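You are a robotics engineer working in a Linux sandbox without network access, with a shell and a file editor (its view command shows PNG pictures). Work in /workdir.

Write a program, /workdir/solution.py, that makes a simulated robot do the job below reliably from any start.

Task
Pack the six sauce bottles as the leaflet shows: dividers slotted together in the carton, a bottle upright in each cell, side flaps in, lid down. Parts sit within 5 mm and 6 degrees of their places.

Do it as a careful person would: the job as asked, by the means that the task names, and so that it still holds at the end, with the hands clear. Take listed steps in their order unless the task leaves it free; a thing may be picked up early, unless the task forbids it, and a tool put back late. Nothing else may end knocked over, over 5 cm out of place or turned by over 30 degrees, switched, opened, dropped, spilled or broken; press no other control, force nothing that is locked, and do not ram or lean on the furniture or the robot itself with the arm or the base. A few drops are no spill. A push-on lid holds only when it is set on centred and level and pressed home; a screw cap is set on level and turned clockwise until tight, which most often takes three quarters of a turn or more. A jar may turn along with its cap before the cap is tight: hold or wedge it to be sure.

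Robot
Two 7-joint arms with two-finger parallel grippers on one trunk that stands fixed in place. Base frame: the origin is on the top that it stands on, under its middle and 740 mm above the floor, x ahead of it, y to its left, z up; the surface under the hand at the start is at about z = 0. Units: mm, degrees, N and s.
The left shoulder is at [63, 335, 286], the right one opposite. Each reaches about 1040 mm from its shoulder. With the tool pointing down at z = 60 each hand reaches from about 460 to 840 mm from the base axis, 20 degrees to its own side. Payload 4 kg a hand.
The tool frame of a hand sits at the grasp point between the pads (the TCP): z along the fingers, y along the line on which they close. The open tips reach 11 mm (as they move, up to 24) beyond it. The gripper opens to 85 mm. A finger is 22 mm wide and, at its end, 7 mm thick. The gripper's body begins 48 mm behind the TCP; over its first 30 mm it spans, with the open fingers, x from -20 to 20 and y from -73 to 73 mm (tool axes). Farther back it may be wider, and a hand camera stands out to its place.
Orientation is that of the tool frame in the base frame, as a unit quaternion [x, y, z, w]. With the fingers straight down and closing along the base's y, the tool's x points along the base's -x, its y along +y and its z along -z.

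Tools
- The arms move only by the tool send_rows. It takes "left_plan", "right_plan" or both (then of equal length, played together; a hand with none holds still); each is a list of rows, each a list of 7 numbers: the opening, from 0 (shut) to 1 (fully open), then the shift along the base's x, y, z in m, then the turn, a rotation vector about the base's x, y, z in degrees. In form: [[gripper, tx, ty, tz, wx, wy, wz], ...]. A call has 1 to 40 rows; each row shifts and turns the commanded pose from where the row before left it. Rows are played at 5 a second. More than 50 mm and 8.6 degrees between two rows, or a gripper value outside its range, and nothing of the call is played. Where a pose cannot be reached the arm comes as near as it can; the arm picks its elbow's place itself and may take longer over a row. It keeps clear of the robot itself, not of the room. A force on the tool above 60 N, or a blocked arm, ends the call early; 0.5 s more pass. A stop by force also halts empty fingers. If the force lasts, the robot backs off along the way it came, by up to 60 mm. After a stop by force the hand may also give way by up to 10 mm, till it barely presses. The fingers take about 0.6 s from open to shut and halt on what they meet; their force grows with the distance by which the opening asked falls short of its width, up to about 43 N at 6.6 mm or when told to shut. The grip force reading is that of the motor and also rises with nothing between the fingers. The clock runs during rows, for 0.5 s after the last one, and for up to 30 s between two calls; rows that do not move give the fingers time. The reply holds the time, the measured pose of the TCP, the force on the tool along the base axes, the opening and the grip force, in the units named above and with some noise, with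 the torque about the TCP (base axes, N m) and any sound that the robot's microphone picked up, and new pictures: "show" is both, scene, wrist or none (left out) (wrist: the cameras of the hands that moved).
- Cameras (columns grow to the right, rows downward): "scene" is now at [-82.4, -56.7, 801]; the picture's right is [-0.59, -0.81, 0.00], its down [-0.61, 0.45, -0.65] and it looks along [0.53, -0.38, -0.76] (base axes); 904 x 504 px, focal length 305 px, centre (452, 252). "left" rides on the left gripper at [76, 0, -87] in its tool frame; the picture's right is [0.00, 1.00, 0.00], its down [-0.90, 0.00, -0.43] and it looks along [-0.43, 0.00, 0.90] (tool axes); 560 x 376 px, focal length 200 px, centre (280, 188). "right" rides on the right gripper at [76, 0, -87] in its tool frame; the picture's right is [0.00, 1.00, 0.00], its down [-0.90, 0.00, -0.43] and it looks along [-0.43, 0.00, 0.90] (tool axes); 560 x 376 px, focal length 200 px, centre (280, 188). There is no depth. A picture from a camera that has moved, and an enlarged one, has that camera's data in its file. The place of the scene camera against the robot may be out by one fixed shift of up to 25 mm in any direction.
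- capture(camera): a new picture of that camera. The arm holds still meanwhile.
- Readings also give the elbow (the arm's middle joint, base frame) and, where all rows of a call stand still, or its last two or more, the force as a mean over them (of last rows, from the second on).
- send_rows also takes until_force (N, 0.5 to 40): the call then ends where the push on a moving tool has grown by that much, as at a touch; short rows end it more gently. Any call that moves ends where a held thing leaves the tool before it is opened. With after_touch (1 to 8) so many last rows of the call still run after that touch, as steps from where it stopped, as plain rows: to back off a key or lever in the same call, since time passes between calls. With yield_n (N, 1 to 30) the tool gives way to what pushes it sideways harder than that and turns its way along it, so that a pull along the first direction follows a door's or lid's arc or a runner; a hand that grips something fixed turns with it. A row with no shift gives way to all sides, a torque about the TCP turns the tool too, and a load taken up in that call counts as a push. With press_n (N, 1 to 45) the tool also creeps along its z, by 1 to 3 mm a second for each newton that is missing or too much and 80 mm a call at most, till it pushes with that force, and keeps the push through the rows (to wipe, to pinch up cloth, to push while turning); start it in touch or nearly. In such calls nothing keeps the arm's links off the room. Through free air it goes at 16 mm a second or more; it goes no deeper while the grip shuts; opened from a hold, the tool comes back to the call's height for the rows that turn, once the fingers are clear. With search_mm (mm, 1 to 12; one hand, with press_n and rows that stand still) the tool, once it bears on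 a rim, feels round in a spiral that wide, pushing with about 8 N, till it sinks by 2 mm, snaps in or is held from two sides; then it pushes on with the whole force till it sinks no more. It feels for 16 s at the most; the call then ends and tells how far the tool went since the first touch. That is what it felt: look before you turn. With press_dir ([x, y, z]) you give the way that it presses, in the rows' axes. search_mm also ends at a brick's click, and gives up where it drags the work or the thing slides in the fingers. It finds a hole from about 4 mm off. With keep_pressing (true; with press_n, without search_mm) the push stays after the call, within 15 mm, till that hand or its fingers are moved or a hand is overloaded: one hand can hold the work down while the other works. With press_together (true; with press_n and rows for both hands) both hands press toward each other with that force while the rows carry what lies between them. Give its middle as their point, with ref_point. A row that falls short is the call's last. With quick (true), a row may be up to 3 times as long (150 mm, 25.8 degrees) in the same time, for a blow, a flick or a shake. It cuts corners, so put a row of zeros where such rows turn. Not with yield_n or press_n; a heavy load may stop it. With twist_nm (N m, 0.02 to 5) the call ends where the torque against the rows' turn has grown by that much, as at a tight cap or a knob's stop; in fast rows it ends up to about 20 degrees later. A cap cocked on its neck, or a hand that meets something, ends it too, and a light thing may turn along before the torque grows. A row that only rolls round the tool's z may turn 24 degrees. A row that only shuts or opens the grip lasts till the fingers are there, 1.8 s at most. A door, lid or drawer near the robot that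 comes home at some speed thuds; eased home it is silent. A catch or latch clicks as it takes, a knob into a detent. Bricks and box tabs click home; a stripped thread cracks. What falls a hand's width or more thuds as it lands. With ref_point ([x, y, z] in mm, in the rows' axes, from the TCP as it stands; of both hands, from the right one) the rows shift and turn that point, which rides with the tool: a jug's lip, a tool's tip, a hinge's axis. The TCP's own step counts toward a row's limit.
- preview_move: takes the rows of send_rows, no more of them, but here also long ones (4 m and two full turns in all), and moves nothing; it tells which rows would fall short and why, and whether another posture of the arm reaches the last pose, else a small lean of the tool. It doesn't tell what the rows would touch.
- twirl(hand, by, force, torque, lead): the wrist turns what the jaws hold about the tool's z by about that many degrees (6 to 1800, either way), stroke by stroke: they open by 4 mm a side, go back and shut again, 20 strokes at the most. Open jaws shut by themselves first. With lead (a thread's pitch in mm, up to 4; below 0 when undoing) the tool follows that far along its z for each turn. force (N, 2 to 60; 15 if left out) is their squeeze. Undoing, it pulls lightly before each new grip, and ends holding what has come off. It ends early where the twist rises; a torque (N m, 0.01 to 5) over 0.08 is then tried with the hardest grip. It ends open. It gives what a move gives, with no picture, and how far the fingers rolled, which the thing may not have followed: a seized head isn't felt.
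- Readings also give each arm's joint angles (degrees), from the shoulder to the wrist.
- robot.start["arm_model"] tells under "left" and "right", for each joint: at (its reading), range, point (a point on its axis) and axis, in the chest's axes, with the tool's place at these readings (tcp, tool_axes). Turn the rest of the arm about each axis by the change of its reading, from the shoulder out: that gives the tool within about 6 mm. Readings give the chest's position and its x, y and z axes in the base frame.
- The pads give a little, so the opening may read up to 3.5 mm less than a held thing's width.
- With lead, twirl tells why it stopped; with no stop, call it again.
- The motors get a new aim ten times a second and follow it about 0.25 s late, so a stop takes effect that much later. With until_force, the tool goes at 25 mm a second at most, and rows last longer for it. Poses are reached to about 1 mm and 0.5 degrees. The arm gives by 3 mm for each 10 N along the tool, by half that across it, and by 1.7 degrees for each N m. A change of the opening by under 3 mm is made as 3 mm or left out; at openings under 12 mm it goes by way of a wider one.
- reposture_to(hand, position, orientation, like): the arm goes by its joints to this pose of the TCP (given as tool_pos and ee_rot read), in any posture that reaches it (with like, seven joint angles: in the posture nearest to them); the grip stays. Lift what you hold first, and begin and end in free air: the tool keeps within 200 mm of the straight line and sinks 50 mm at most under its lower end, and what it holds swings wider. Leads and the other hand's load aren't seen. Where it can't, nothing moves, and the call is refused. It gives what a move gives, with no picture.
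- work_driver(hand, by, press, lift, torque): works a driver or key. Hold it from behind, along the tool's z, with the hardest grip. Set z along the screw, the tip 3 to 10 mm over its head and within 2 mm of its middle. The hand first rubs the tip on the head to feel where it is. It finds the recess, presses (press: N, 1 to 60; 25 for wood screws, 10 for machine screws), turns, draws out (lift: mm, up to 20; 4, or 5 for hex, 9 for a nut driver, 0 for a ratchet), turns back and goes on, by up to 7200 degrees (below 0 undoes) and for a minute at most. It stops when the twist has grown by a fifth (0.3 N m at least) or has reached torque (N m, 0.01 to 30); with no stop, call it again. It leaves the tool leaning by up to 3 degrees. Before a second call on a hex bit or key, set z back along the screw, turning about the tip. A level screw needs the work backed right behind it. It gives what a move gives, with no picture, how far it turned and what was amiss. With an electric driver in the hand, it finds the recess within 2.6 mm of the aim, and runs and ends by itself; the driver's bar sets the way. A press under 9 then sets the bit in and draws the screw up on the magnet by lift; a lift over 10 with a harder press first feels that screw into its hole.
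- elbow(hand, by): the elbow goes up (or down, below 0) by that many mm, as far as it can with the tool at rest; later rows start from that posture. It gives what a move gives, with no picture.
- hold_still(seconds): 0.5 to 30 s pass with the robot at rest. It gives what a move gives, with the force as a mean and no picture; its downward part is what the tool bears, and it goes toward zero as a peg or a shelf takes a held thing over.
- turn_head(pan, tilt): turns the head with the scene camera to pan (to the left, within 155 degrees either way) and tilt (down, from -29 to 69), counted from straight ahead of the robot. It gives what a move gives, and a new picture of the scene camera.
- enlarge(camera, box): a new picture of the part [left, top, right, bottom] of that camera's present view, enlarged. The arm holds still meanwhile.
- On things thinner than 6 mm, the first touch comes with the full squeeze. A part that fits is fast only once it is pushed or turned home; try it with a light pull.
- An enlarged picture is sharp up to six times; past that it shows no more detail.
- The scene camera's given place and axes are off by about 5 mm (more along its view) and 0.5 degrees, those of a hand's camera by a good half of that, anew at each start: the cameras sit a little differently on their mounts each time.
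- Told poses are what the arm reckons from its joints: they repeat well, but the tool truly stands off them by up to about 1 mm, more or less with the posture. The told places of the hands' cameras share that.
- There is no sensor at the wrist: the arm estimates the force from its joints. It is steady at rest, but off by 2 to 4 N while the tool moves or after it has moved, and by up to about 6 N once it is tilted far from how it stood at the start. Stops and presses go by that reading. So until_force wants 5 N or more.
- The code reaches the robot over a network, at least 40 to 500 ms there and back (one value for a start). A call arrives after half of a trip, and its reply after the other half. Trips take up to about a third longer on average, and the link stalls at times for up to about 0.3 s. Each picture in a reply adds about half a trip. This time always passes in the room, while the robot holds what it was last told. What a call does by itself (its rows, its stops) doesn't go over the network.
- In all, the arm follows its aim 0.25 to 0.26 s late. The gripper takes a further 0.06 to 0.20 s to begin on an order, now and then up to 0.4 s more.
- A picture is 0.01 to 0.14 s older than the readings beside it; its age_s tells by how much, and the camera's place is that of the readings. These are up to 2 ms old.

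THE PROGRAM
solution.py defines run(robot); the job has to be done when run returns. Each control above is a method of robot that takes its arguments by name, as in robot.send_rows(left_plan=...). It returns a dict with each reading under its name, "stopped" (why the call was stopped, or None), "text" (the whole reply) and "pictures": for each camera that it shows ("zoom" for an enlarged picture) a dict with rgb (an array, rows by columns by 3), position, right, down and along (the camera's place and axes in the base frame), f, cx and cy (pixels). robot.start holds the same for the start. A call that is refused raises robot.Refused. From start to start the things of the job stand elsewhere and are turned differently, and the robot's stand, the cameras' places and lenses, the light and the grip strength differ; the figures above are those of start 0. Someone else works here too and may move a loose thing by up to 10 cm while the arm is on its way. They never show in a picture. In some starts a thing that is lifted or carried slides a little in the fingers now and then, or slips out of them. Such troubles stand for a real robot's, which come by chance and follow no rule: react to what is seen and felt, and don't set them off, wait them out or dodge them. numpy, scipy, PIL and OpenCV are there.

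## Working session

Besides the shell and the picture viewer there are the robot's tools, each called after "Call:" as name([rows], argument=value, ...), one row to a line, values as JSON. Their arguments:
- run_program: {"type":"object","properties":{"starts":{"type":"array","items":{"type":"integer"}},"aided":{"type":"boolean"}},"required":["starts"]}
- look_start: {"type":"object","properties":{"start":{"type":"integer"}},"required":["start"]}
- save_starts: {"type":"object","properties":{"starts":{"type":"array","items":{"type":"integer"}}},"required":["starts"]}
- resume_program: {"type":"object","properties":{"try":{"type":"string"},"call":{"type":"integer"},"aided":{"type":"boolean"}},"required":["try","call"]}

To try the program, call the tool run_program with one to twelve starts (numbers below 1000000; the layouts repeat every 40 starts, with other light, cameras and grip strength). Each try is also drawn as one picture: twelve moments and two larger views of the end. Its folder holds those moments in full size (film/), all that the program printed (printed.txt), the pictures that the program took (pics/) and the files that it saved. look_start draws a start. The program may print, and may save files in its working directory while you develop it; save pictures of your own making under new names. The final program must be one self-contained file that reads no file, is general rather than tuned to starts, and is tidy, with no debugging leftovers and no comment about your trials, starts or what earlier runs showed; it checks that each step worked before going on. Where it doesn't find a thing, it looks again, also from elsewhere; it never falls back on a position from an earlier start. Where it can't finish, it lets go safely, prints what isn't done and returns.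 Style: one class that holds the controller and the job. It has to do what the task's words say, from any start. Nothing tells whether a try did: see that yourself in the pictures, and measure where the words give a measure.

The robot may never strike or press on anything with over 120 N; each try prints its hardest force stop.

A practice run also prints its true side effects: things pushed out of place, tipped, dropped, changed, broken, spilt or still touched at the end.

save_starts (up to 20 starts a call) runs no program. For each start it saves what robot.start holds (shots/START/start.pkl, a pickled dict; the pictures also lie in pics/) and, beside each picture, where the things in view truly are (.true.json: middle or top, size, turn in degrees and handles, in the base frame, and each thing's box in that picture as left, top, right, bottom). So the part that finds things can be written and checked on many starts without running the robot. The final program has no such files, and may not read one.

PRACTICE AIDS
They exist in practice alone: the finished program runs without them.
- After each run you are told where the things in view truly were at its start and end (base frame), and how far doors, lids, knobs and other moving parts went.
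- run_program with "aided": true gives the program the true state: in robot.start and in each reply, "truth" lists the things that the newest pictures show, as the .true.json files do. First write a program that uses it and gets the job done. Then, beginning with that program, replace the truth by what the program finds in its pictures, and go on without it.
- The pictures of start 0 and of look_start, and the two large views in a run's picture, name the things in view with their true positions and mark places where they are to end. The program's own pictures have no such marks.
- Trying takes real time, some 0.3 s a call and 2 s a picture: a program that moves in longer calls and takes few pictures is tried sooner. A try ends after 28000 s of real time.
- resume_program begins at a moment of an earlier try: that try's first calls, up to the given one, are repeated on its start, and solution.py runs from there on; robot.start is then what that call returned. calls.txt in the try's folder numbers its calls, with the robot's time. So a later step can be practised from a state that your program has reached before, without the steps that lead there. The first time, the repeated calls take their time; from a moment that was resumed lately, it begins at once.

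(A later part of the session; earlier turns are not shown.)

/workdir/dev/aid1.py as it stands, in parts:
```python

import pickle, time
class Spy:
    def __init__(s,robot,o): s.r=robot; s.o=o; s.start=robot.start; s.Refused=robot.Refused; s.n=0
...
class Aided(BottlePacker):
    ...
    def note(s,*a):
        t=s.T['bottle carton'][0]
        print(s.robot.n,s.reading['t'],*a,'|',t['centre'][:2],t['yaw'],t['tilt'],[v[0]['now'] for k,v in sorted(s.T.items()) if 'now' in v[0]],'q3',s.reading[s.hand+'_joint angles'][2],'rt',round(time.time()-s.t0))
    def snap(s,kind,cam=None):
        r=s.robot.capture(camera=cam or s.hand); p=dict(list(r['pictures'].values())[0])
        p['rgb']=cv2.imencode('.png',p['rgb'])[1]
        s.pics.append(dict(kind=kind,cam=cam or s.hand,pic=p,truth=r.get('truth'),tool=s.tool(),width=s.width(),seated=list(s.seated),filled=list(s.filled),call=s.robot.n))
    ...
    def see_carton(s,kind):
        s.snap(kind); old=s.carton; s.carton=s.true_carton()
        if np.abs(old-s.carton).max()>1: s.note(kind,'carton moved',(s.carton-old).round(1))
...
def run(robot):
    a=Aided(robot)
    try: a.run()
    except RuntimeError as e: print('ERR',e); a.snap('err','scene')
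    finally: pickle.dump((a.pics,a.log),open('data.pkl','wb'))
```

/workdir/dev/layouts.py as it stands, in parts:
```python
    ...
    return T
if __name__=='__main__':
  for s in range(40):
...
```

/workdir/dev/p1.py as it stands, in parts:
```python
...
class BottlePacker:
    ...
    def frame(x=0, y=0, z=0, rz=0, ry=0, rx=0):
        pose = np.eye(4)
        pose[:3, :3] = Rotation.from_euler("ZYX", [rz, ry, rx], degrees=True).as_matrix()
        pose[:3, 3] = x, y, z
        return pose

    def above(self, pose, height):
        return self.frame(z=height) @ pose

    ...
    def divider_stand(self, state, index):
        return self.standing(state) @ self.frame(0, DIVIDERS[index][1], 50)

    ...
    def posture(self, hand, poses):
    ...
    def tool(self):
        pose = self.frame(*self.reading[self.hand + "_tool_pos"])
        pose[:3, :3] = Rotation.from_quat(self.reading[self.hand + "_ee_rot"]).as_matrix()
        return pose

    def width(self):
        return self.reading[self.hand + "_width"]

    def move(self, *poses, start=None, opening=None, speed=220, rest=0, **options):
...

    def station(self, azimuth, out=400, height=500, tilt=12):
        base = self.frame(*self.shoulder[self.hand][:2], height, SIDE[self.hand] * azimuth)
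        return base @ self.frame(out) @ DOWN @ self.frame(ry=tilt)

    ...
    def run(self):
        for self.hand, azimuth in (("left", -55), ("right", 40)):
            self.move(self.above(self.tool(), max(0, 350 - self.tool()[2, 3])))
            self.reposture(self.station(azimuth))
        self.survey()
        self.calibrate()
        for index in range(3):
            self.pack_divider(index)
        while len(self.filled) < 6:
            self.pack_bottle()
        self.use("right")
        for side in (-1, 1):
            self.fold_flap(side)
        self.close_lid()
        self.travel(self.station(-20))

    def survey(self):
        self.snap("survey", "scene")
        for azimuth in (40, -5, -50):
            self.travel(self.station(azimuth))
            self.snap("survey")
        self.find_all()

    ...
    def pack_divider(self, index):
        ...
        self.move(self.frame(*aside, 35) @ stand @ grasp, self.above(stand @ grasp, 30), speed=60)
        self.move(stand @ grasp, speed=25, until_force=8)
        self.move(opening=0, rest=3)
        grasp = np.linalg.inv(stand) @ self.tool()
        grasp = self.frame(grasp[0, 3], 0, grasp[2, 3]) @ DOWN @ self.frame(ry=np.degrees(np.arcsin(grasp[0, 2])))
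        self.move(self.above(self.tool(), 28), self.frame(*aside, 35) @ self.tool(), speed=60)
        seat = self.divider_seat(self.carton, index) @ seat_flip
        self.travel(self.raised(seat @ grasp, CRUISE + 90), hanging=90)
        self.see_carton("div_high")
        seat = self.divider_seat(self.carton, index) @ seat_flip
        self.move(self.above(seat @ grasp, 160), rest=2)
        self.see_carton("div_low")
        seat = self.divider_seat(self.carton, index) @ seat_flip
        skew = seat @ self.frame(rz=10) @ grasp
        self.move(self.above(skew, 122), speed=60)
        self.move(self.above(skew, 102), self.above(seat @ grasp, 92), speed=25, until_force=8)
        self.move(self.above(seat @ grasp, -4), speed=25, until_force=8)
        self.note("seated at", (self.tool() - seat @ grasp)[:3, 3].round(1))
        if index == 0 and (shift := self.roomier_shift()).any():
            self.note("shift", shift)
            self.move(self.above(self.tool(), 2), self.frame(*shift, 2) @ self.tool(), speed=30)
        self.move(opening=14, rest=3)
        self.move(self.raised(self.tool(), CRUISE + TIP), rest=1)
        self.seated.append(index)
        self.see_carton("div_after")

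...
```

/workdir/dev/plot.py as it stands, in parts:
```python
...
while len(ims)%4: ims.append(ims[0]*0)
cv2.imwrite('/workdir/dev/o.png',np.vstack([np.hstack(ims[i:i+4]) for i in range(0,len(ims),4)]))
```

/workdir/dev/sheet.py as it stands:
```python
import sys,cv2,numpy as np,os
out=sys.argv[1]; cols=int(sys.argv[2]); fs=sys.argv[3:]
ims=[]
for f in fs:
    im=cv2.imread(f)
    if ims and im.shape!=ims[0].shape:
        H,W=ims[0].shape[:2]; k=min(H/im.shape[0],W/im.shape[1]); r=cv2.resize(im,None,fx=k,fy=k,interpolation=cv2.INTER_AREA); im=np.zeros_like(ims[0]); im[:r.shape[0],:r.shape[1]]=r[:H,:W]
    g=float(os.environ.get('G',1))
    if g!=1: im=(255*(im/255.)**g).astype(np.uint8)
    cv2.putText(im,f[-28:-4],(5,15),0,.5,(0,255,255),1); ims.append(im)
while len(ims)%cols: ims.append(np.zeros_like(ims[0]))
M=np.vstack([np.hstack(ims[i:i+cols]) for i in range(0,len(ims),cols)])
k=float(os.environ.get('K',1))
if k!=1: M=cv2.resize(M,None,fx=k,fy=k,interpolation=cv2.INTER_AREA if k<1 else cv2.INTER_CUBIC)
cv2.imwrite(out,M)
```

View /workdir/runs/020_start31/film.png

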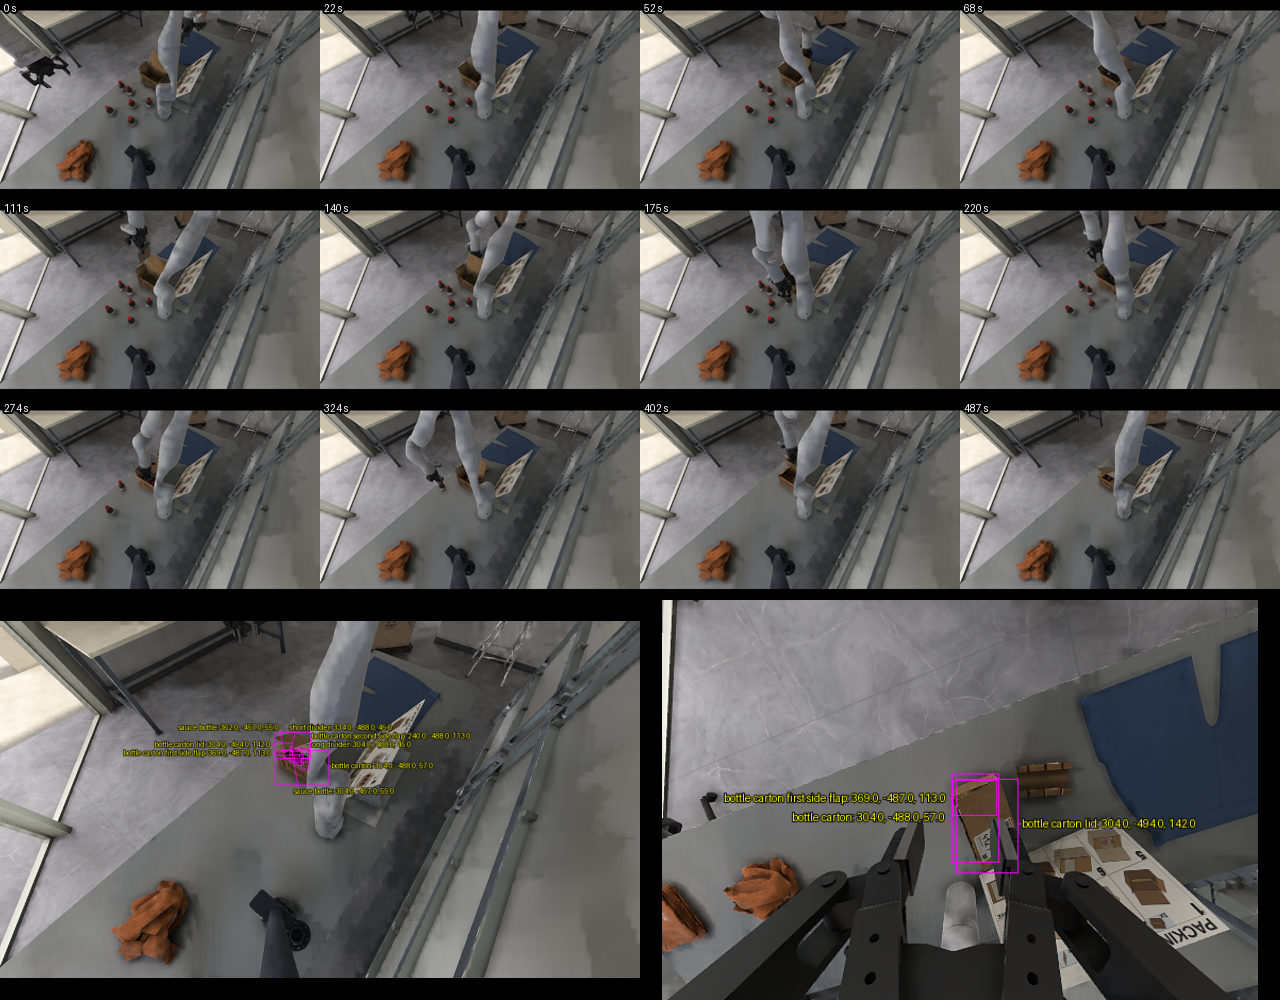

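```bash
cd /workdir; for r in 014 015 016 017 018 019; do echo == $r; sed -n '/^def run/,$p' runs/${r}_start35/solution.py | cut -c1-200 | head -40; cut -c1-150 runs/${r}_start35/printed.txt | awk 'NR%3==0' | head -14; done
```

```text
== 014
def run(robot):
    b=D(robot); h='right'
    Z=lambda z:np.array([0,0,z])
    W,cy=b.carton(); b.g[h]=0
    def P(a,r=100):
        t=np.radians(a); return W(0,58-r*np.cos(t)+1.5*np.sin(t)+11,116+r*np.sin(t)+1.5*np.cos(t)+24)
    b.go(h,W(0,135,330),down(cy+90),g=0); b.go(h,W(0,135,205+24))
    for a in (110,90,86,84,83,82,81):
        b.go(h,P(a),step=5); b.tr('lid%d'%a)
    for i in range(4): b.wait(5)
    for i in range(12):
        a=b.T['bottle carton lid'][0]['now']-4.5
        W,cy=b.carton()
        b.go(h,P(a),step=5); b.wait(4)
go r [ 410.5 -417.7  233.5] err [ 0.5  0.2 -0.4] [0.  0.  0.1] F [0.0, -0.3, -0.3] w 0.0 20.5 t 466.8  
   ## lid90 468.8 [311.0, -386.0, 57.0] -108.0 0 [('first', 36.0), ('lid', 90.2), ('secon', 36.5)] 
go r [ 368.  -404.2  239.6] err [ 1.  -0.2 -0.2] [-0.  -0.1  0. ] F [2.5, -0.8, -0.9] w 0.0 15.1 t 470.5  
   ## lid83 471.3 [311.0, -386.0, 57.0] -108.0 0 [('first', 35.9), ('lid', 84.6), ('secon', 36.4)] 
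go r [ 363.1 -402.6  239. ] err [ 2.9 -0.7  1.1] [-0.2 -0.3  0. ] F [6.1, -2.5, 1.7] w 0.0 15.0 t 472.9  
   ## wait 484.0 [307.0, -385.0, 57.0] -108.0 0 [('first', 33.9), ('lid', 84.3), ('secon', 34.3)] 
go r [ 356.4 -400.   238.7] err [ 2.8 -1.   1.6] [-0.3 -0.4  0. ] F [6.1, -3.0, 1.5] w 0.0 15.3 t 496.1  
   ## wait 506.0 [302.0, -383.0, 58.0] -108.0 1 [('first', 29.7), ('lid', 83.3), ('secon', 30.5)] 
go r [ 346.4 -397.3  238.3] err [ 3.8 -1.1  1.6] [-0.2 -0.4  0.1] F [5.6, -2.8, 2.8] w 0.0 15.5 t 512.1  
   ## wait 522.0 [295.0, -381.0, 58.0] -108.0 1 [('first', 23.8), ('lid', 81.6), ('secon', 24.8)] 
go r [ 336.9 -394.7  237.3] err [ 3.4 -1.   1.2] [-0.2 -0.4  0. ] F [5.9, -2.7, 1.8] w 0.0 14.8 t 528.1  
   ## wait 538.2 [292.0, -380.0, 57.0] -108.0 0 [('first', 11.6), ('lid', 73.7), ('secon', 11.6)] 
go r [ 318.6 -388.6  231.4] err [ 0.8 -0.4 -0.4] [-0.1 -0.1  0.1] F [1.5, -0.7, 0.5] w 0.0 14.9 t 544.7  
   ## wait 554.8 [291.0, -380.0, 57.0] -108.0 0 [('first', 6.8), ('lid', 61.6), ('secon', 6.8)] 
== 015
def run(robot):
    b=D(robot); h='right'
    W,cy=b.carton(); b.g[h]=0
    def P(a,r=100):
        t=np.radians(a); return W(0,58-r*np.cos(t)+1.5*np.sin(t)+11,116+r*np.sin(t)+1.5*np.cos(t)+24)
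    for a in (50,40,30,20,10,5,2,0,-1):
        b.go(h,P(a),step=8); b.tr('lid%d'%a)
    b.wait(1)
    b.go(h,P(0)+[0,0,100],step=15); b.tr('up'); b.wait(2); b.wait(5)
    b.st('after','scene')
    b.go(h,P(-2),step=8); b.tr('down'); b.wait(6)
    b.go(h,P(0)+[0,0,100],step=15); b.tr('up'); b.wait(2); b.wait(5)
    b.go(h,P(-4),step=8); b.tr('down'); b.wait(6)
    b.go(h,P(0)+[0,0,100],step=15); b.tr('up'); b.wait(2); b.wait(15)
    b.st('after','scene')
    p,R=b.look(h,W(0,0,110),cy+180+20,20,260)
    b.jump(h,p,R); b.st('side')
go r [ 285.  -377.7  205.4] err [-0.5  0.3 -0.3] [0. 0. 0.] F [0.2, 0.0, -0.6] w 0.0 20.8 t 562.5  
   ## lid30 563.6 [291.0, -380.0, 57.0] -108.0 0 [('first', 2.8), ('lid', 30.1), ('secon', 2.8)] 
go r [ 263.5 -370.7  158.8] err [-0.5  0.2 -0.1] [ 0.   0.1 -0. ] F [-0.2, 0.1, -0.3] w 0.0 20.5 t 566.0  
   ## lid5 566.9 [291.0, -380.0, 57.0] -108.0 0 [('first', 0.9), ('lid', 5.1), ('secon', 0.9)] 
go r [ 261.8 -370.2  141.5] err [-0.2 -0.  -0.6] [0. 0. 0.] F [-0.2, -0.6, 0.9] w 0.0 14.6 t 568.5  [('heard', 'thud')]
   ## lid-1 569.3 [291.0, -380.0, 57.0] -108.0 0 [('first', 0.5), ('lid', -0.0), ('secon', 0.5)] 
   ## up 572.9 [291.0, -380.0, 57.0] -108.0 0 [('first', 2.8), ('lid', 30.6), ('secon', 2.8)] 
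   ## after [('bottle', [291.0, -380.0, 57.0], -108.0, 0)] [('lid', 30.6), ('secon', 2.8), ('first', 2.8)] 32
   ## wait 591.0 [292.0, -380.0, 57.0] -108.0 0 [('first', 0.5), ('lid', -0.0), ('secon', 0.5)] 
   ## wait 595.6 [292.0, -380.0, 57.0] -108.0 0 [('first', 2.5), ('lid', 27.4), ('secon', 2.5)] 
   ## down 604.6 [292.0, -380.0, 57.0] -108.0 0 [('first', 0.5), ('lid', -0.0), ('secon', 0.5)] thud
   ## up 613.5 [292.0, -380.0, 57.0] -108.0 0 [('first', 2.5), ('lid', 27.1), ('secon', 2.5)] 
   ## after [('bottle', [292.0, -380.0, 57.0], -108.0, 0)] [('lid', 27.1), ('secon', 2.5), ('first', 2.5)] 94
== 016
def run(robot):
    b=D(robot); h='right'
    b.st('a'); W,cy=b.carton(); b.g[h]=1
    def Q(a,r=105):
        t=np.radians(a); return W(0,58-r*np.cos(t),116+r*np.sin(t))
    ax=W(1,0,0)-W(0,0,0)
    def O(a): return Rot.from_rotvec(ax*-(a-90)*.5,degrees=True)*down(cy)
    b.go(h,W(0,0,340)); b.go(h,Q(112,200),O(112)); b.go(h,Q(112),O(112),step=20); b.tr('on')
    cur=112
    def to(a):
        nonlocal cur
        for x in np.linspace(cur,a,int(abs(a-cur)/25)+2)[1:]: b.go(h,Q(x),O(x),g=.3,step=12)
        cur=a
    def lid(): return b.T['bottle carton lid'][0]['now']
    for i in range(5):
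        to(55); b.wait(6); to(75); b.go(h,g=1,hold=3); b.tr('rel in %d'%i)
        to(160); b.wait(6); to(135); b.go(h,g=1,hold=3); b.tr('rel out %d'%i)
    to(90); b.go(h,Q(90,220),g=1)
go r [ 437.1 -426.3  301.4] err [ 1.1 -1.  -0.7] [ 0.1  0.  -0.5] F [-0.6, -0.5, 0.5] w 85.2 0.0 t 312.1  
go r [ 370.9 -405.3  220.9] err [ 1.1 -0.1 -1. ] [ 0.2  0.  -0.3] F [0.2, 0.1, -1.2] w 25.6 0.1 t 314.8  
   ## wait 323.7 [310.0, -386.0, 57.0] -108.0 0 [('first', 118.2), ('lid', 58.9), ('secon', 118.2)] 
   ## rel in 0 327.1 [310.0, -386.0, 57.0] -108.0 0 [('first', 118.3), ('lid', 73.4), ('secon', 118.3)] 
go r [ 440.9 -427.5  185.2] err [ 1.1 -0.4 -1.2] [ 0.1 -0.1 -0.2] F [1.5, 0.0, 0.3] w 25.9 0.2 t 331.2  
go r [ 450.1 -430.5  172.4] err [ 1.3  0.3 -0.5] [ 0.2  0.1 -0.3] F [0.5, -0.3, 1.6] w 25.6 0.1 t 340.1  
   ## rel out 0 342.8 [310.0, -386.0, 57.0] -108.0 0 [('first', 118.3), ('lid', 139.0), ('secon', 118.3)] 
go r [ 339.8 -395.4  217.4] err [ 0.7  0.9 -1. ] [ 0.3 -0.2 -0.4] F [0.7, -1.7, -1.6] w 25.9 0.0 t 346.9  
go r [ 339.8 -395.4  217.4] err [ 1.6  0.3 -0.1] [ 0.5  0.1 -0.4] F [0.1, 0.6, -0.4] w 25.9 0.0 t 356.2  
go r [ 376.6 -407.1  220.4] err [ 2.1  0.6 -0.6] [ 0.2  0.1 -0.3] F [-0.8, -0.3, -0.5] w 25.9 0.0 t 360.0  
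go r [ 459.7 -433.5  151.9] err [ 0.9  0.8 -0.8] [ 0.2 -0.1 -0.5] F [-0.5, -0.6, 1.1] w 25.9 0.4 t 364.3  
go r [ 436.4 -426.1  190.2] err [ 1.6  0.8 -0. ] [ 0.3  0.2 -0.6] F [-0.4, 0.3, -1.6] w 25.9 0.1 t 372.8  
go r [ 408.  -417.1  211.2] err [ 1.8  1.4 -0.4] [ 0.1  0.1 -0.1] F [0.0, 0.1, -0.9] w 25.2 0.1 t 376.1  
go r [ 308.3 -385.3  202. ] err [ 1.7  0.6 -0.4] [ 0.4  0.1 -0.3] F [-0.7, -0.1, 0.2] w 25.2 0.1 t 380.4  
== 017
def run(robot):
    b=D(robot); h='right'; b.quiet=1
    b.st('a'); W,cy=b.carton(); b.g[h]=1
    def Q(a,r=105):
        t=np.radians(a); return W(0,58-r*np.cos(t),116+r*np.sin(t))
    ax=W(1,0,0)-W(0,0,0)
    def O(a): return Rot.from_rotvec(ax*-(a-90)*.5,degrees=True)*down(cy)
    b.go(h,Q(118,200),O(118)); b.go(h,Q(118),O(118),step=20); b.tr('on')
    cur=118
    def to(a):
        nonlocal cur
        for x in np.linspace(cur,a,int(abs(a-cur)/25)+2)[1:]: b.go(h,Q(x),O(x),g=.3,step=12)
        cur=a
    def lid(): b.upd(b.last); return b.T['bottle carton lid'][0]['now']
    for a in (55,135,55,115,55,100,55,90,55,80,55,72,55):
        s=np.sign(a-cur); to(a); b.last=robot.hold_still(seconds=6); x=lid()
        to(a-s*15); b.go(h,g=1,hold=3); print(a,x,lid(),round(lid()-x,1))
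    b.go(h,Q(70,220),g=1)
55 58.4 83.7 25.3
115 110.7 96.4 -14.3
55 58.8 83.8 25.0
80 83.8 83.8 0.0
55 59.2 83.8 24.6
== 018
def run(robot):
    b=D(robot); h='right'; b.quiet=1
    b.st('a'); W,cy=b.carton()
    b.go(h,W(0,135,330),down(cy+90),g=0); b.go(h,W(0,135,205+24))
    def P(a,r=100):
        t=np.radians(a); return W(0,58-r*np.cos(t)+1.5*np.sin(t)+11,116+r*np.sin(t)+1.5*np.cos(t)+24)
    def lid(): b.upd(b.last); return b.T['bottle carton lid'][0]['now']
    a=112
    for i in range(12):
        a=max(0,min(a-4,lid()-15) if i<6 else a-12)
        b.go(h,P(a),step=5); b.last=robot.hold_still(seconds=5); x=lid()
        b.go(h,P(a+16),step=4);b.go(h,P(a+32),step=4); y=lid(); b.last=robot.hold_still(seconds=6)
        print(a,x,y,lid(),round(lid()-x,1))
        if a==0: break
81.7 82.0 88.2 88.2 6.2
65.2 66.2 78.5 78.5 12.3
37.2 38.5 58.6 58.6 20.1
1.2000000000000028 2.2 27.4 27.4 25.2
== 019
def run(robot):
    b=D(robot); h='right'; b.quiet=1
    b.st('a'); W,cy=b.carton(); b.g[h]=.6
    def Q(a,r=105):
        t=np.radians(a); return W(0,58-r*np.cos(t),116+r*np.sin(t))
    ax=W(1,0,0)-W(0,0,0)
    def O(a): return Rot.from_rotvec(ax*-(a-90),degrees=True)*down(cy)
    def show(n):
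        L=b.last; F=np.array(L[h+'_wrist_force']); M=np.array(L[h+'_moment'])
        T=(M+np.cross((np.array(L[h+'_tool_pos'])-W(0,58,116))/1000,F))@ax
        b.tr('%s F%s M%.2f T%.2f w%.1f'%(n,F,M@ax,T,L[h+'_width']))
    b.go(h,W(0,0,340)); b.go(h,Q(112)+[0,0,80],O(90)); b.go(h,Q(112),step=20); show('on')
    b.go(h,Q(100),step=8); b.go(h,Q(90),step=8); b.go(h,g=.3,hold=2); b.go(h,g=0,hold=3); show('grip')
    for a in (88,86,85,84,83,82,81,80,79,78,77,76,74,72,70):
        b.go(h,Q(a,104),O(a),hold=10); show(a)
    b.go(h,g=.4,hold=3); show('open')
    b.go(h,Q(70,170),step=15); show('off'); b.wait(3)
    b.st('end')
   ## grip F[ 1.  -1.2 -0.3] M0.00 T-0.13 w2.9 472.4 [311.0, -386.0, 57.0] -108.0 0 [('first', 36.0), ('lid', 90.0), ('secon', 36.5)] 
   ## 85 F[ 0.9 -0.6  2.7] M-0.09 T-0.22 w2.9 480.7 [311.0, -386.0, 57.0] -108.0 0 [('first', 36.1), ('lid', 85.1), ('secon', 36.5)] 
   ## 82 F[ 3.5 -0.3  3.2] M-0.60 T-1.00 w3.1 489.0 [309.0, -386.0, 57.0] -108.0 0 [('first', 34.8), ('lid', 84.1), ('secon', 35.0)] 
   ## 79 F[ 3.5 -1.7  6.6] M-0.73 T-1.25 w4.3 497.3 [307.0, -385.0, 57.0] -108.0 1 [('first', 32.1), ('lid', 83.4), ('secon', 32.3)] 
   ## 76 F[ 3.8 -1.9  6.9] M-0.69 T-1.28 w5.5 505.6 [304.0, -384.0, 58.0] -108.0 1 [('first', 28.4), ('lid', 82.4), ('secon', 28.5)] 
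   ## 70 F[ 5.  -3.4  9.9] M-0.65 T-1.56 w8.8 513.9 [301.0, -382.0, 58.0] -108.0 1 [('first', 22.7), ('lid', 80.2), ('secon', 22.7)] 
   ## wait 522.1 [301.0, -382.0, 57.0] -108.0 0 [('first', 36.0), ('lid', 88.2), ('secon', 36.4)] 
```

```bash
cd /workdir; for r in 012 013; do echo == $r; sed -n '/^def run/,$p' runs/${r}_start35/solution.py | cut -c1-200 | head -40; grep '##' runs/${r}_start35/printed.txt | cut -c1-150 | tail -12; done; cat shots/0/pics/*scene*.true.json | python3 -c "
import json,sys
d=json.load(sys.stdin)
print(d.keys())
for t in d['things']:
    if 'carton' in t['name'] or 'long' in t['name']: print(t)
for k in d:
    if k!='things': print(k,d[k])
"
```

```text
== 012
def run(robot):
    b=D(robot); h='right'
    Z=lambda z:np.array([0,0,z])
    b.st('a'); W,cy=b.carton()
    b.go(h,W(0,135,330),down(cy+90),g=0); b.go(h,W(0,135,205+24))
    def P(a,r=100):
        t=np.radians(a); return W(0,58-r*np.cos(t)+1.5*np.sin(t)+11,116+r*np.sin(t)+1.5*np.cos(t)+24)
    for a in (110,90,75,60,45,30,15,5,0,-2):
        b.go(h,P(a),step=5,until_force=5); b.tr('lid%d'%a)
        if b.last['stopped'] or b.T['bottle carton'][0]['tilt']: break
    b.st('down')
    b.wait(5)
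    b.go(h,P(a+40),step=5);b.tr();b.go(h,P(100),step=10); b.tr(); b.st('up')
    b.wait(10)
    b.go(h,W(0,0,330));b.st('up')
   ## lid45 319.8 [310.0, -386.0, 57.0] -108.0 0 [('first', 126.7), ('lid', 45.4), ('secon', 126.7)] 
   ## lid30 321.6 [310.0, -386.0, 57.0] -108.0 0 [('first', 138.2), ('lid', 29.7), ('secon', 138.2)] 
   ## lid15 323.3 [310.0, -386.0, 57.0] -108.0 0 [('first', 152.6), ('lid', 14.8), ('secon', 152.6)] 
   ## lid5 324.7 [310.0, -386.0, 57.0] -108.0 0 [('first', 165.9), ('lid', 5.1), ('secon', 165.9)] 
   ## lid0 326.0 [310.0, -386.0, 57.0] -108.0 0 [('first', 170.0), ('lid', 0.2), ('secon', 170.0)] thud
   ## down [('bottle', [310.0, -386.0, 57.0], -108.0, 0)] [('lid', 0.2), ('secon', 170.0), ('first', 170.0)] 29
   ## wait 331.7 [310.0, -386.0, 57.0] -108.0 0 [('first', 170.0), ('lid', 0.2), ('secon', 170.0)] 
   ##  335.1 [310.0, -386.0, 57.0] -108.0 0 [('first', 143.0), ('lid', 25.8), ('secon', 143.0)] 
   ##  337.8 [310.0, -386.0, 57.0] -108.0 0 [('first', 143.0), ('lid', 25.8), ('secon', 143.0)] 
   ## up [('bottle', [310.0, -386.0, 57.0], -108.0, 0)] [('lid', 25.8), ('secon', 143.0), ('first', 143.0)] 46
   ## wait 348.5 [310.0, -386.0, 57.0] -108.0 0 [('first', 143.0), ('lid', 25.8), ('secon', 143.0)] 
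   ## up [('bottle', [310.0, -386.0, 57.0], -108.0, 0)] [('lid', 25.8), ('secon', 143.0), ('first', 143.0)] 57
== 013
def run(robot):
    b=D(robot); h='right'
    Z=lambda z:np.array([0,0,z])
    b.st('a'); W,cy=b.carton(); b.g[h]=0
    def P(a,r=100):
        t=np.radians(a); return W(0,58-r*np.cos(t)+1.5*np.sin(t)+11,116+r*np.sin(t)+1.5*np.cos(t)+24)
    def rel(n): b.go(h,P(40),step=15); b.tr(n)
    b.go(h,P(40))
    b.go(h,P(0),step=10);b.go(h,P(0)-Z(16),step=3); b.tr('press front'); rel('after front press')
    b.go(h,P(0),step=10);b.go(h,W(0,52,119+24),step=10);b.go(h,W(0,52,102+24),step=3);b.tr('crease');b.wait(2);b.go(h,W(0,52,170+24),step=10); b.tr('after crease')
    b.go(h,W(-75,52,140+24));b.go(h,W(-75,52,110+24),step=5);b.go(h,W(75,52,110+24),step=8);b.go(h,W(75,52,170+24),step=10);b.tr('after wipe')
    W,cy=b.carton()
    b.go(h,P(40))
    for i in range(6):
        b.go(h,P(0),step=15); rel('cycle')
   ## press front 354.8 [310.0, -386.0, 57.0] -108.0 0 [('first', 170.0), ('lid', -0.0), ('secon', 170.0)] 
   ## after front press 356.6 [311.0, -386.0, 57.0] -108.0 0 [('first', 143.6), ('lid', 25.1), ('secon', 143.6)] 
   ## crease 362.7 [311.0, -386.0, 57.0] -108.0 0 [('first', 170.0), ('lid', 0.1), ('secon', 170.0)] thud
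   ## wait 365.2 [312.0, -386.0, 57.0] -108.0 0 [('first', 170.0), ('lid', 0.1), ('secon', 170.0)] 
   ## after crease 367.2 [312.0, -386.0, 57.0] -108.0 0 [('first', 143.9), ('lid', 24.8), ('secon', 143.9)] 
   ## after wipe 376.1 [312.0, -389.0, 57.0] -108.0 0 [('first', 143.9), ('lid', 24.8), ('secon', 143.9)] 
   ## cycle 380.6 [312.0, -389.0, 57.0] -108.0 0 [('first', 144.1), ('lid', 24.7), ('secon', 144.1)] 
   ## cycle 383.7 [312.0, -389.0, 57.0] -108.0 0 [('first', 144.1), ('lid', 24.7), ('secon', 144.1)] 
   ## cycle 386.9 [312.0, -389.0, 57.0] -108.0 0 [('first', 144.1), ('lid', 24.7), ('secon', 144.1)] 
   ## cycle 390.0 [312.0, -389.0, 57.0] -108.0 0 [('first', 144.1), ('lid', 24.7), ('secon', 144.1)] 
   ## cycle 393.1 [312.0, -389.0, 57.0] -108.0 0 [('first', 144.1), ('lid', 24.7), ('secon', 144.1)] 
   ## cycle 396.3 [312.0, -389.0, 57.0] -108.0 0 [('first', 144.1), ('lid', 24.6), ('secon', 144.1)] 
dict_keys(['time_s', 'things'])
{'name': 'bottle carton', 'centre': [350.0, -521.0, 57.0], 'size': [177.0, 119.0, 114.0], 'yaw': 84.0, 'tilt': 0, 'foot_top_z': [0.0, 114.0], 'box': [458, 218, 527, 286]}
{'name': 'long divider', 'centre': [378.0, -753.0, 50.0], 'size': [169.0, 3.0, 84.0], 'yaw': -151.0, 'tilt': 0, 'foot_top_z': [8.0, 92.0], 'box': [514, 203, 534, 217]}
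{'name': 'bottle carton lid', 'centre': [271.0, -512.0, 169.0], 'handles': [[250.0, -510.0, 217.0]], 'moves': 'turns', 'axis': [-0.11, -0.99, 0.0], 'pivot': [293.0, -515.0, 116.0], 'now': 112.0, 'shut_open': [0.0, 170.0], 'box': [479, 231, 528, 263]}
{'name': 'bottle carton first side flap', 'centre': [339.0, -618.0, 132.0], 'handles': [[338.0, -628.0, 148.0]], 'moves': 'turns', 'axis': [0.99, -0.11, 0.0], 'pivot': [341.0, -608.0, 113.0], 'now': 118.0, 'shut_open': [0.0, 170.0], 'box': [506, 207, 530, 234]}
{'name': 'bottle carton second side flap', 'centre': [361.0, -424.0, 132.0], 'handles': [[362.0, -414.0, 148.0]], 'moves': 'turns', 'axis': [-0.99, 0.11, 0.0], 'pivot': [360.0, -435.0, 113.0], 'now': 118.0, 'shut_open': [0.0, 170.0], 'box': [454, 231, 479, 263]}
time_s 0.0
```

```bash
cd /workdir; ls runs/006_start35 runs/008_start35 runs/009_start35 | tr '\n' ' '; cat > dev/dump.py <<'E'
import sys,pickle,cv2,numpy as np,os
def load(run):
    P,L=pickle.load(open(f'/workdir/runs/{run}/data.pkl','rb'))[:2]
    for p in P: p['pic']['rgb']=cv2.imdecode(p['pic']['rgb'],1)
    return P,L
def sheet(ims,cols,out='/workdir/dev/o.png',k=1,g=1):
    H,W=376,560; o=[]
    for im in ims:
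        if im.shape[:2]!=(H,W):
            s=min(H/im.shape[0],W/im.shape[1]); r=cv2.resize(im,None,fx=s,fy=s,interpolation=cv2.INTER_AREA); im=np.zeros((H,W,3),'u1'); im[:r.shape[0],:r.shape[1]]=r[:H,:W]
        o.append((255*(im/255.)**g).astype('u1'))
    while len(o)%cols: o.append(o[0]*0)
    M=np.vstack([np.hstack(o[i:i+cols]) for i in range(0,len(o),cols)])
    if k!=1: M=cv2.resize(M,None,fx=k,fy=k,interpolation=cv2.INTER_AREA if k<1 else cv2.INTER_CUBIC)
    cv2.imwrite(out,M[...,::-1])
if __name__=='__main__':
    P,L=load(sys.argv[1])
    if len(sys.argv)==2: print([(i,p['kind']) for i,p in enumerate(P)])
    else:
        ims=[]
        for i in map(int,sys.argv[3:]):
            im=P[i]['pic']['rgb'].copy(); cv2.putText(im,f"{i} {P[i]['kind']}",(5,15),0,.5,(255,255,0)); ims.append(im)
        sheet(ims,int(sys.argv[2]),k=float(os.environ.get('K',1)),g=float(os.environ.get('G',1)))
E
python3 dev/dump.py 020_start26; G=0.7 python3 dev/sheet.py dev/o2.png 3 runs/006_start35/*divz*.png runs/006_start35/*div1*.png runs/006_start35/*cartz*.png;  G=0.8 python3 dev/dump.py 020_start26 3 1 2 3 4 5 6 7 8 9 10 14 15
```

```text
runs/006_start35: calls.txt cart0.pkl cart0.png cart1.pkl cart1.png cart2.pkl cart2.png cartz0.pkl cartz0.png cartz1.pkl cartz1.png cartz2.pkl cartz2.png div0.pkl div0.png div1.pkl div1.png div2.pkl div2.png divz0.pkl divz0.png divz1.pkl divz1.png divz2.pkl divz2.png film film.png half.pkl half.png hand0.pkl hand0.png hand1.pkl hand1.png hand2.pkl hand2.png hand3.pkl hand3.png leaf.pkl leaf.png leafz.pkl leafz.png leafz1.pkl leafz1.png leafz2.pkl leafz2.png leafz3.pkl leafz3.png leafz4.pkl leafz4.png pics printed.txt shut.pkl shut.png solution.py top.pkl top.png  runs/008_start35: calls.txt film film.png gz0.pkl gz0.png gz1.pkl gz1.png gz2.pkl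 gz2.png oz0.pkl oz0.png oz1.pkl oz1.png oz2.pkl oz2.png pics printed.txt s00_pre.pkl s00_pre.png s01_grip.pkl s01_grip.png s02_up.pkl s02_up.png s03_over.pkl s03_over.png s04_in.pkl s04_in.png s05_down.pkl s05_down.png s06_rel.pkl s06_rel.png s07_pre.pkl s07_pre.png s08_grip.pkl s08_grip.png s09_up.pkl s09_up.png s10_over.pkl s10_over.png s11_in.pkl s11_in.png s12_down.pkl s12_down.png s13_rel.pkl s13_rel.png s14_pre.pkl s14_pre.png s15_grip.pkl s15_grip.png s16_up.pkl s16_up.png s17_over.pkl s17_over.png s18_in.pkl s18_in.png s19_down.pkl s19_down.png s20_rel.pkl s20_rel.png s21_bot.pkl s21_bot.png s22_bover.pkl s22_bover.png s23_bin.pkl s23_bin.png s24_bot.pkl s24_bot.png s25_bover.pkl s25_bover.png s26_bin.pkl s26_bin.png s27_bot.pkl s27_bot.png s28_bover.pkl s28_bover.png s29_bin.pkl s29_bin.png s30_bot.pkl s30_bot.png s31_bover.pkl s31_bover.png s32_bin.pkl s32_bin.png s33_bot.pkl s33_bot.png s34_bover.pkl s34_bover.png s35_bin.pkl s35_bin.png s36_bot.pkl s36_bot.png s37_bover.pkl s37_bover.png s38_bin.pkl s38_bin.png solution.py  runs/009_start35: calls.txt film film.png hand0.pkl hand0.png hand1.pkl hand1.png hand2.pkl hand2.png hand3.pkl hand3.png pics printed.txt s00_a.pkl s00_a.png s01_a.pkl s01_a.png s02_bot.pkl s02_bot.png s03_up.pkl s03_up.png s04_bover.pkl s04_bover.png s05_bin.pkl s05_bin.png s06_bot.pkl s06_bot.png s07_up.pkl s07_up.png s08_bover.pkl s08_bover.png s09_bin.pkl s09_bin.png s10_bot.pkl s10_bot.png s11_up.pkl s11_up.png s12_bover.pkl s12_bover.png s13_bin.pkl s13_bin.png s14_bot.pkl s14_bot.png s15_up.pkl s15_up.png s16_bover.pkl s16_bover.png s17_bin.pkl s17_bin.png s18_bot.pkl s18_bot.png s19_up.pkl s19_up.png s20_bover.pkl s20_bover.png s21_bin.pkl s21_bin.png s22_bot.pkl s22_bot.png s23_up.pkl s23_up.png s24_bover.pkl s24_bover.png s25_bin.pkl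 s25_bin.png solution.py [(0, 'survey'), (1, 'survey'), (2, 'survey'), (3, 'survey'), (4, 'calib'), (5, 'calib'), (6, 'calib'), (7, 'rest_high'), (8, 'rest_low'), (9, 'div_high'), (10, 'div_low'), (11, 'div_after'), (12, 'rest_high'), (13, 'rest_low'), (14, 'div_high'), (15, 'div_low'), (16, 'div_after'), (17, 'rest_high'), (18, 'rest_low'), (19, 'div_high'), (20, 'div_low'), (21, 'div_after'), (22, 'bot_high'), (23, 'bot_low'), (24, 'bot_over'), (25, 'bot_after'), (26, 'bot_high'), (27, 'bot_low'), (28, 'bot_over'), (29, 'bot_after'), (30, 'bot_high'), (31, 'bot_low'), (32, 'bot_over'), (33, 'bot_after'), (34, 'bot_high'), (35, 'bot_low'), (36, 'bot_over'), (37, 'bot_after'), (38, 'bot_high'), (39, 'bot_low'), (40, 'bot_over'), (41, 'bot_after'), (42, 'bot_high'), (43, 'bot_low'), (44, 'bot_over'), (45, 'bot_after'), (46, 'flap_before'), (47, 'flap_after'), (48, 'flap_before'), (49, 'flap_after'), (50, 'lid_before'), (51, 'lid_after')]
```

View /workdir/dev/o2.png

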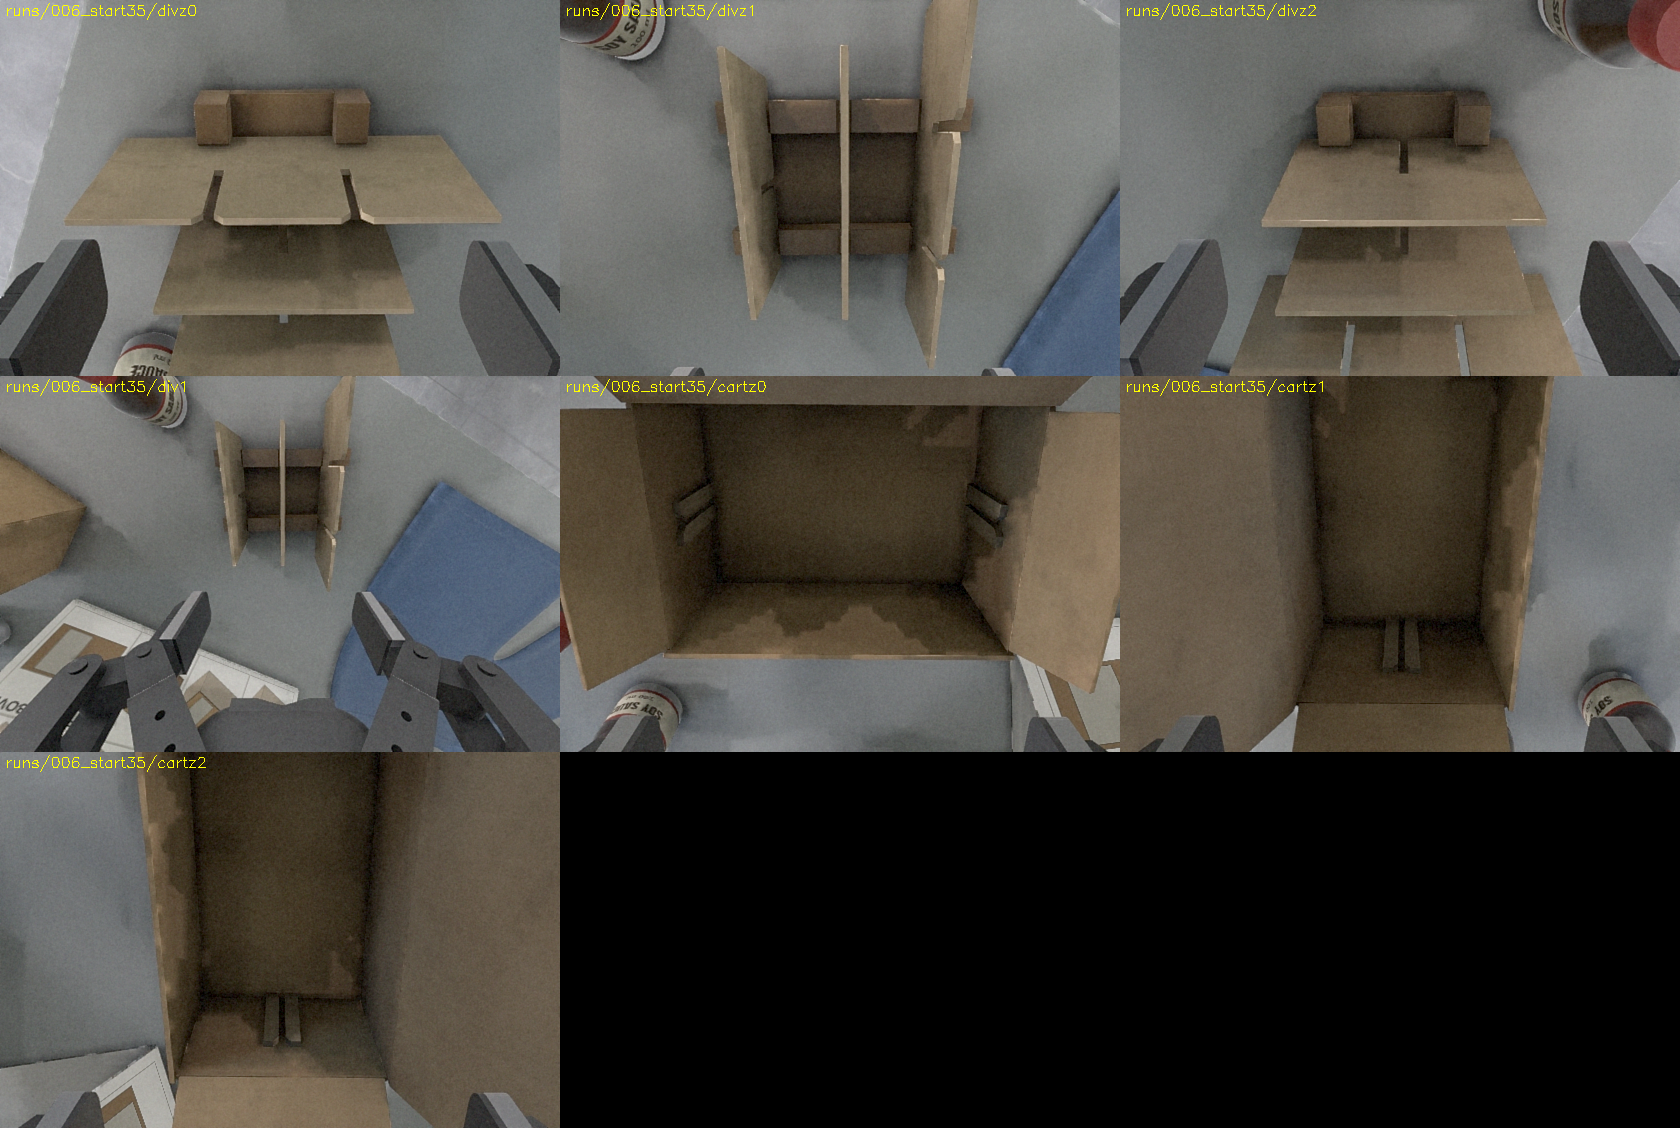

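View /workdir/dev/o.png

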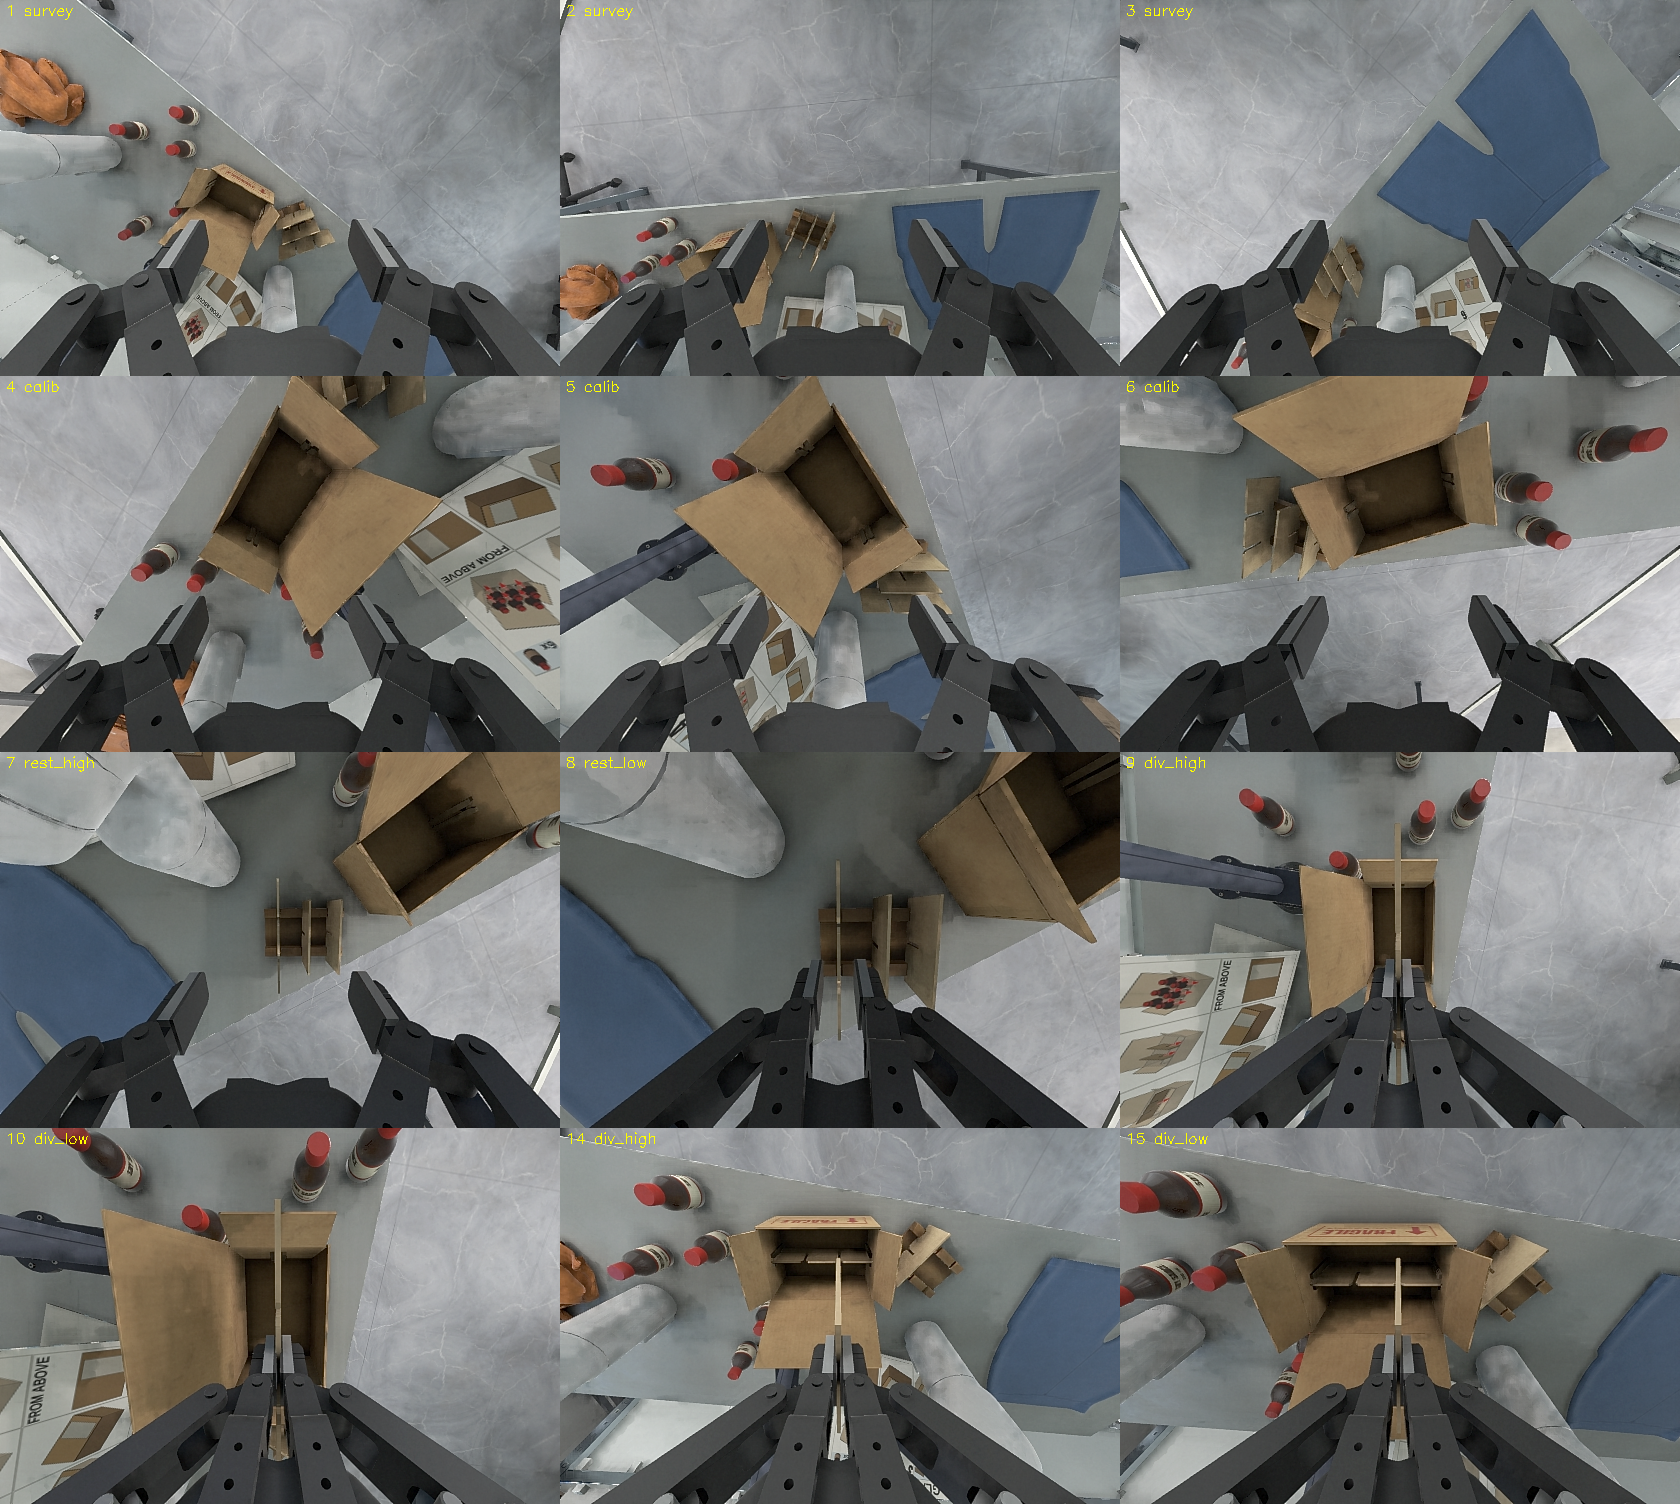

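```bash
cd /workdir; python3 - <<'E'
s=open('dev/p1.py').read()
s=s.replace("skew = seat @ self.frame(rz=10) @ grasp","skew = seat @ self.frame(rz=24) @ grasp")
s=s.replace("def station(self, azimuth, out=400, height=500, tilt=12)","def station(self, azimuth, out=380, height=500, tilt=0)")
s=s.replace("for azimuth in (40, -5, -50)","for azimuth in (60, 10, -40)").replace('("right", 40)','("right", 10)')
s=s.replace('''        self.note("seated at", (self.tool() - seat @ grasp)[:3, 3].round(1))
''','''        self.note("seated at", (self.tool() - seat @ grasp)[:3, 3].round(1))
        if (self.tool() - seat @ grasp)[2, 3] > 15:
            raise RuntimeError("stuck")
''')
s=s.replace('''        self.see_carton("div_high")
''','''        self.see_carton("div_high")
        if self.width() < 1.5:
            raise RuntimeError("lost")
''')
s=s.replace("self.move(self.above(skew, 102), self.above(seat @ grasp, 92), speed=25, until_force=8)\n","self.move(self.above(skew, 102), self.above(seat @ grasp, 92), speed=25, until_force=8)\n        self.see_carton('div_in')\n")
open('dev/p1.py','w').write(s)
t=open('dev/aid1.py').read()
t=t.replace("import pickle, time\n","import pickle, time, builtins\nLOG=[]\ndef dprint(*a): LOG.append(' '.join(map(str,a)))\n").replace(" print("," dprint(")
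t=t.replace("        dprint((s.divider_stand(s.rest,0))[:3,3],s.T['long divider'])\n","")
t=t.replace("dprint('ERR',e); a.snap('err','scene')","print('ERR',e); a.snap('err','scene'); a.snap('err')")
t=t.replace("finally: pickle.dump((a.pics,a.log),open('data.pkl','wb'))","finally: pickle.dump((a.pics,a.log),open('data.pkl','wb')); open('log.txt','w').write('\\n'.join(LOG)+'\\n')")
open('dev/aid1.py','w').write(t)
E
cat dev/p1.py dev/aid1.py > solution.py; python3 - <<'E'
import sys,pickle
sys.path[:0]=['/workdir']
from solution import *
class R: Refused=Exception
r=R(); r.start=pickle.load(open('/workdir/shots/0/start.pkl','rb')); a=Aided(r)
for az in (60,10,-40): print(a.posture('right',a.station(az)).round())
print(a.posture('right',a.station(-55,330)).round())
E
```

```text
[ 60.  12.  57.   0. 111.   0.]
[ 10.  12.  57.  -0. 111.   0.]
[-40.  12.  57.   0. 111.  -0.]
[-55.   5.  66.   0. 109.   0.]
```

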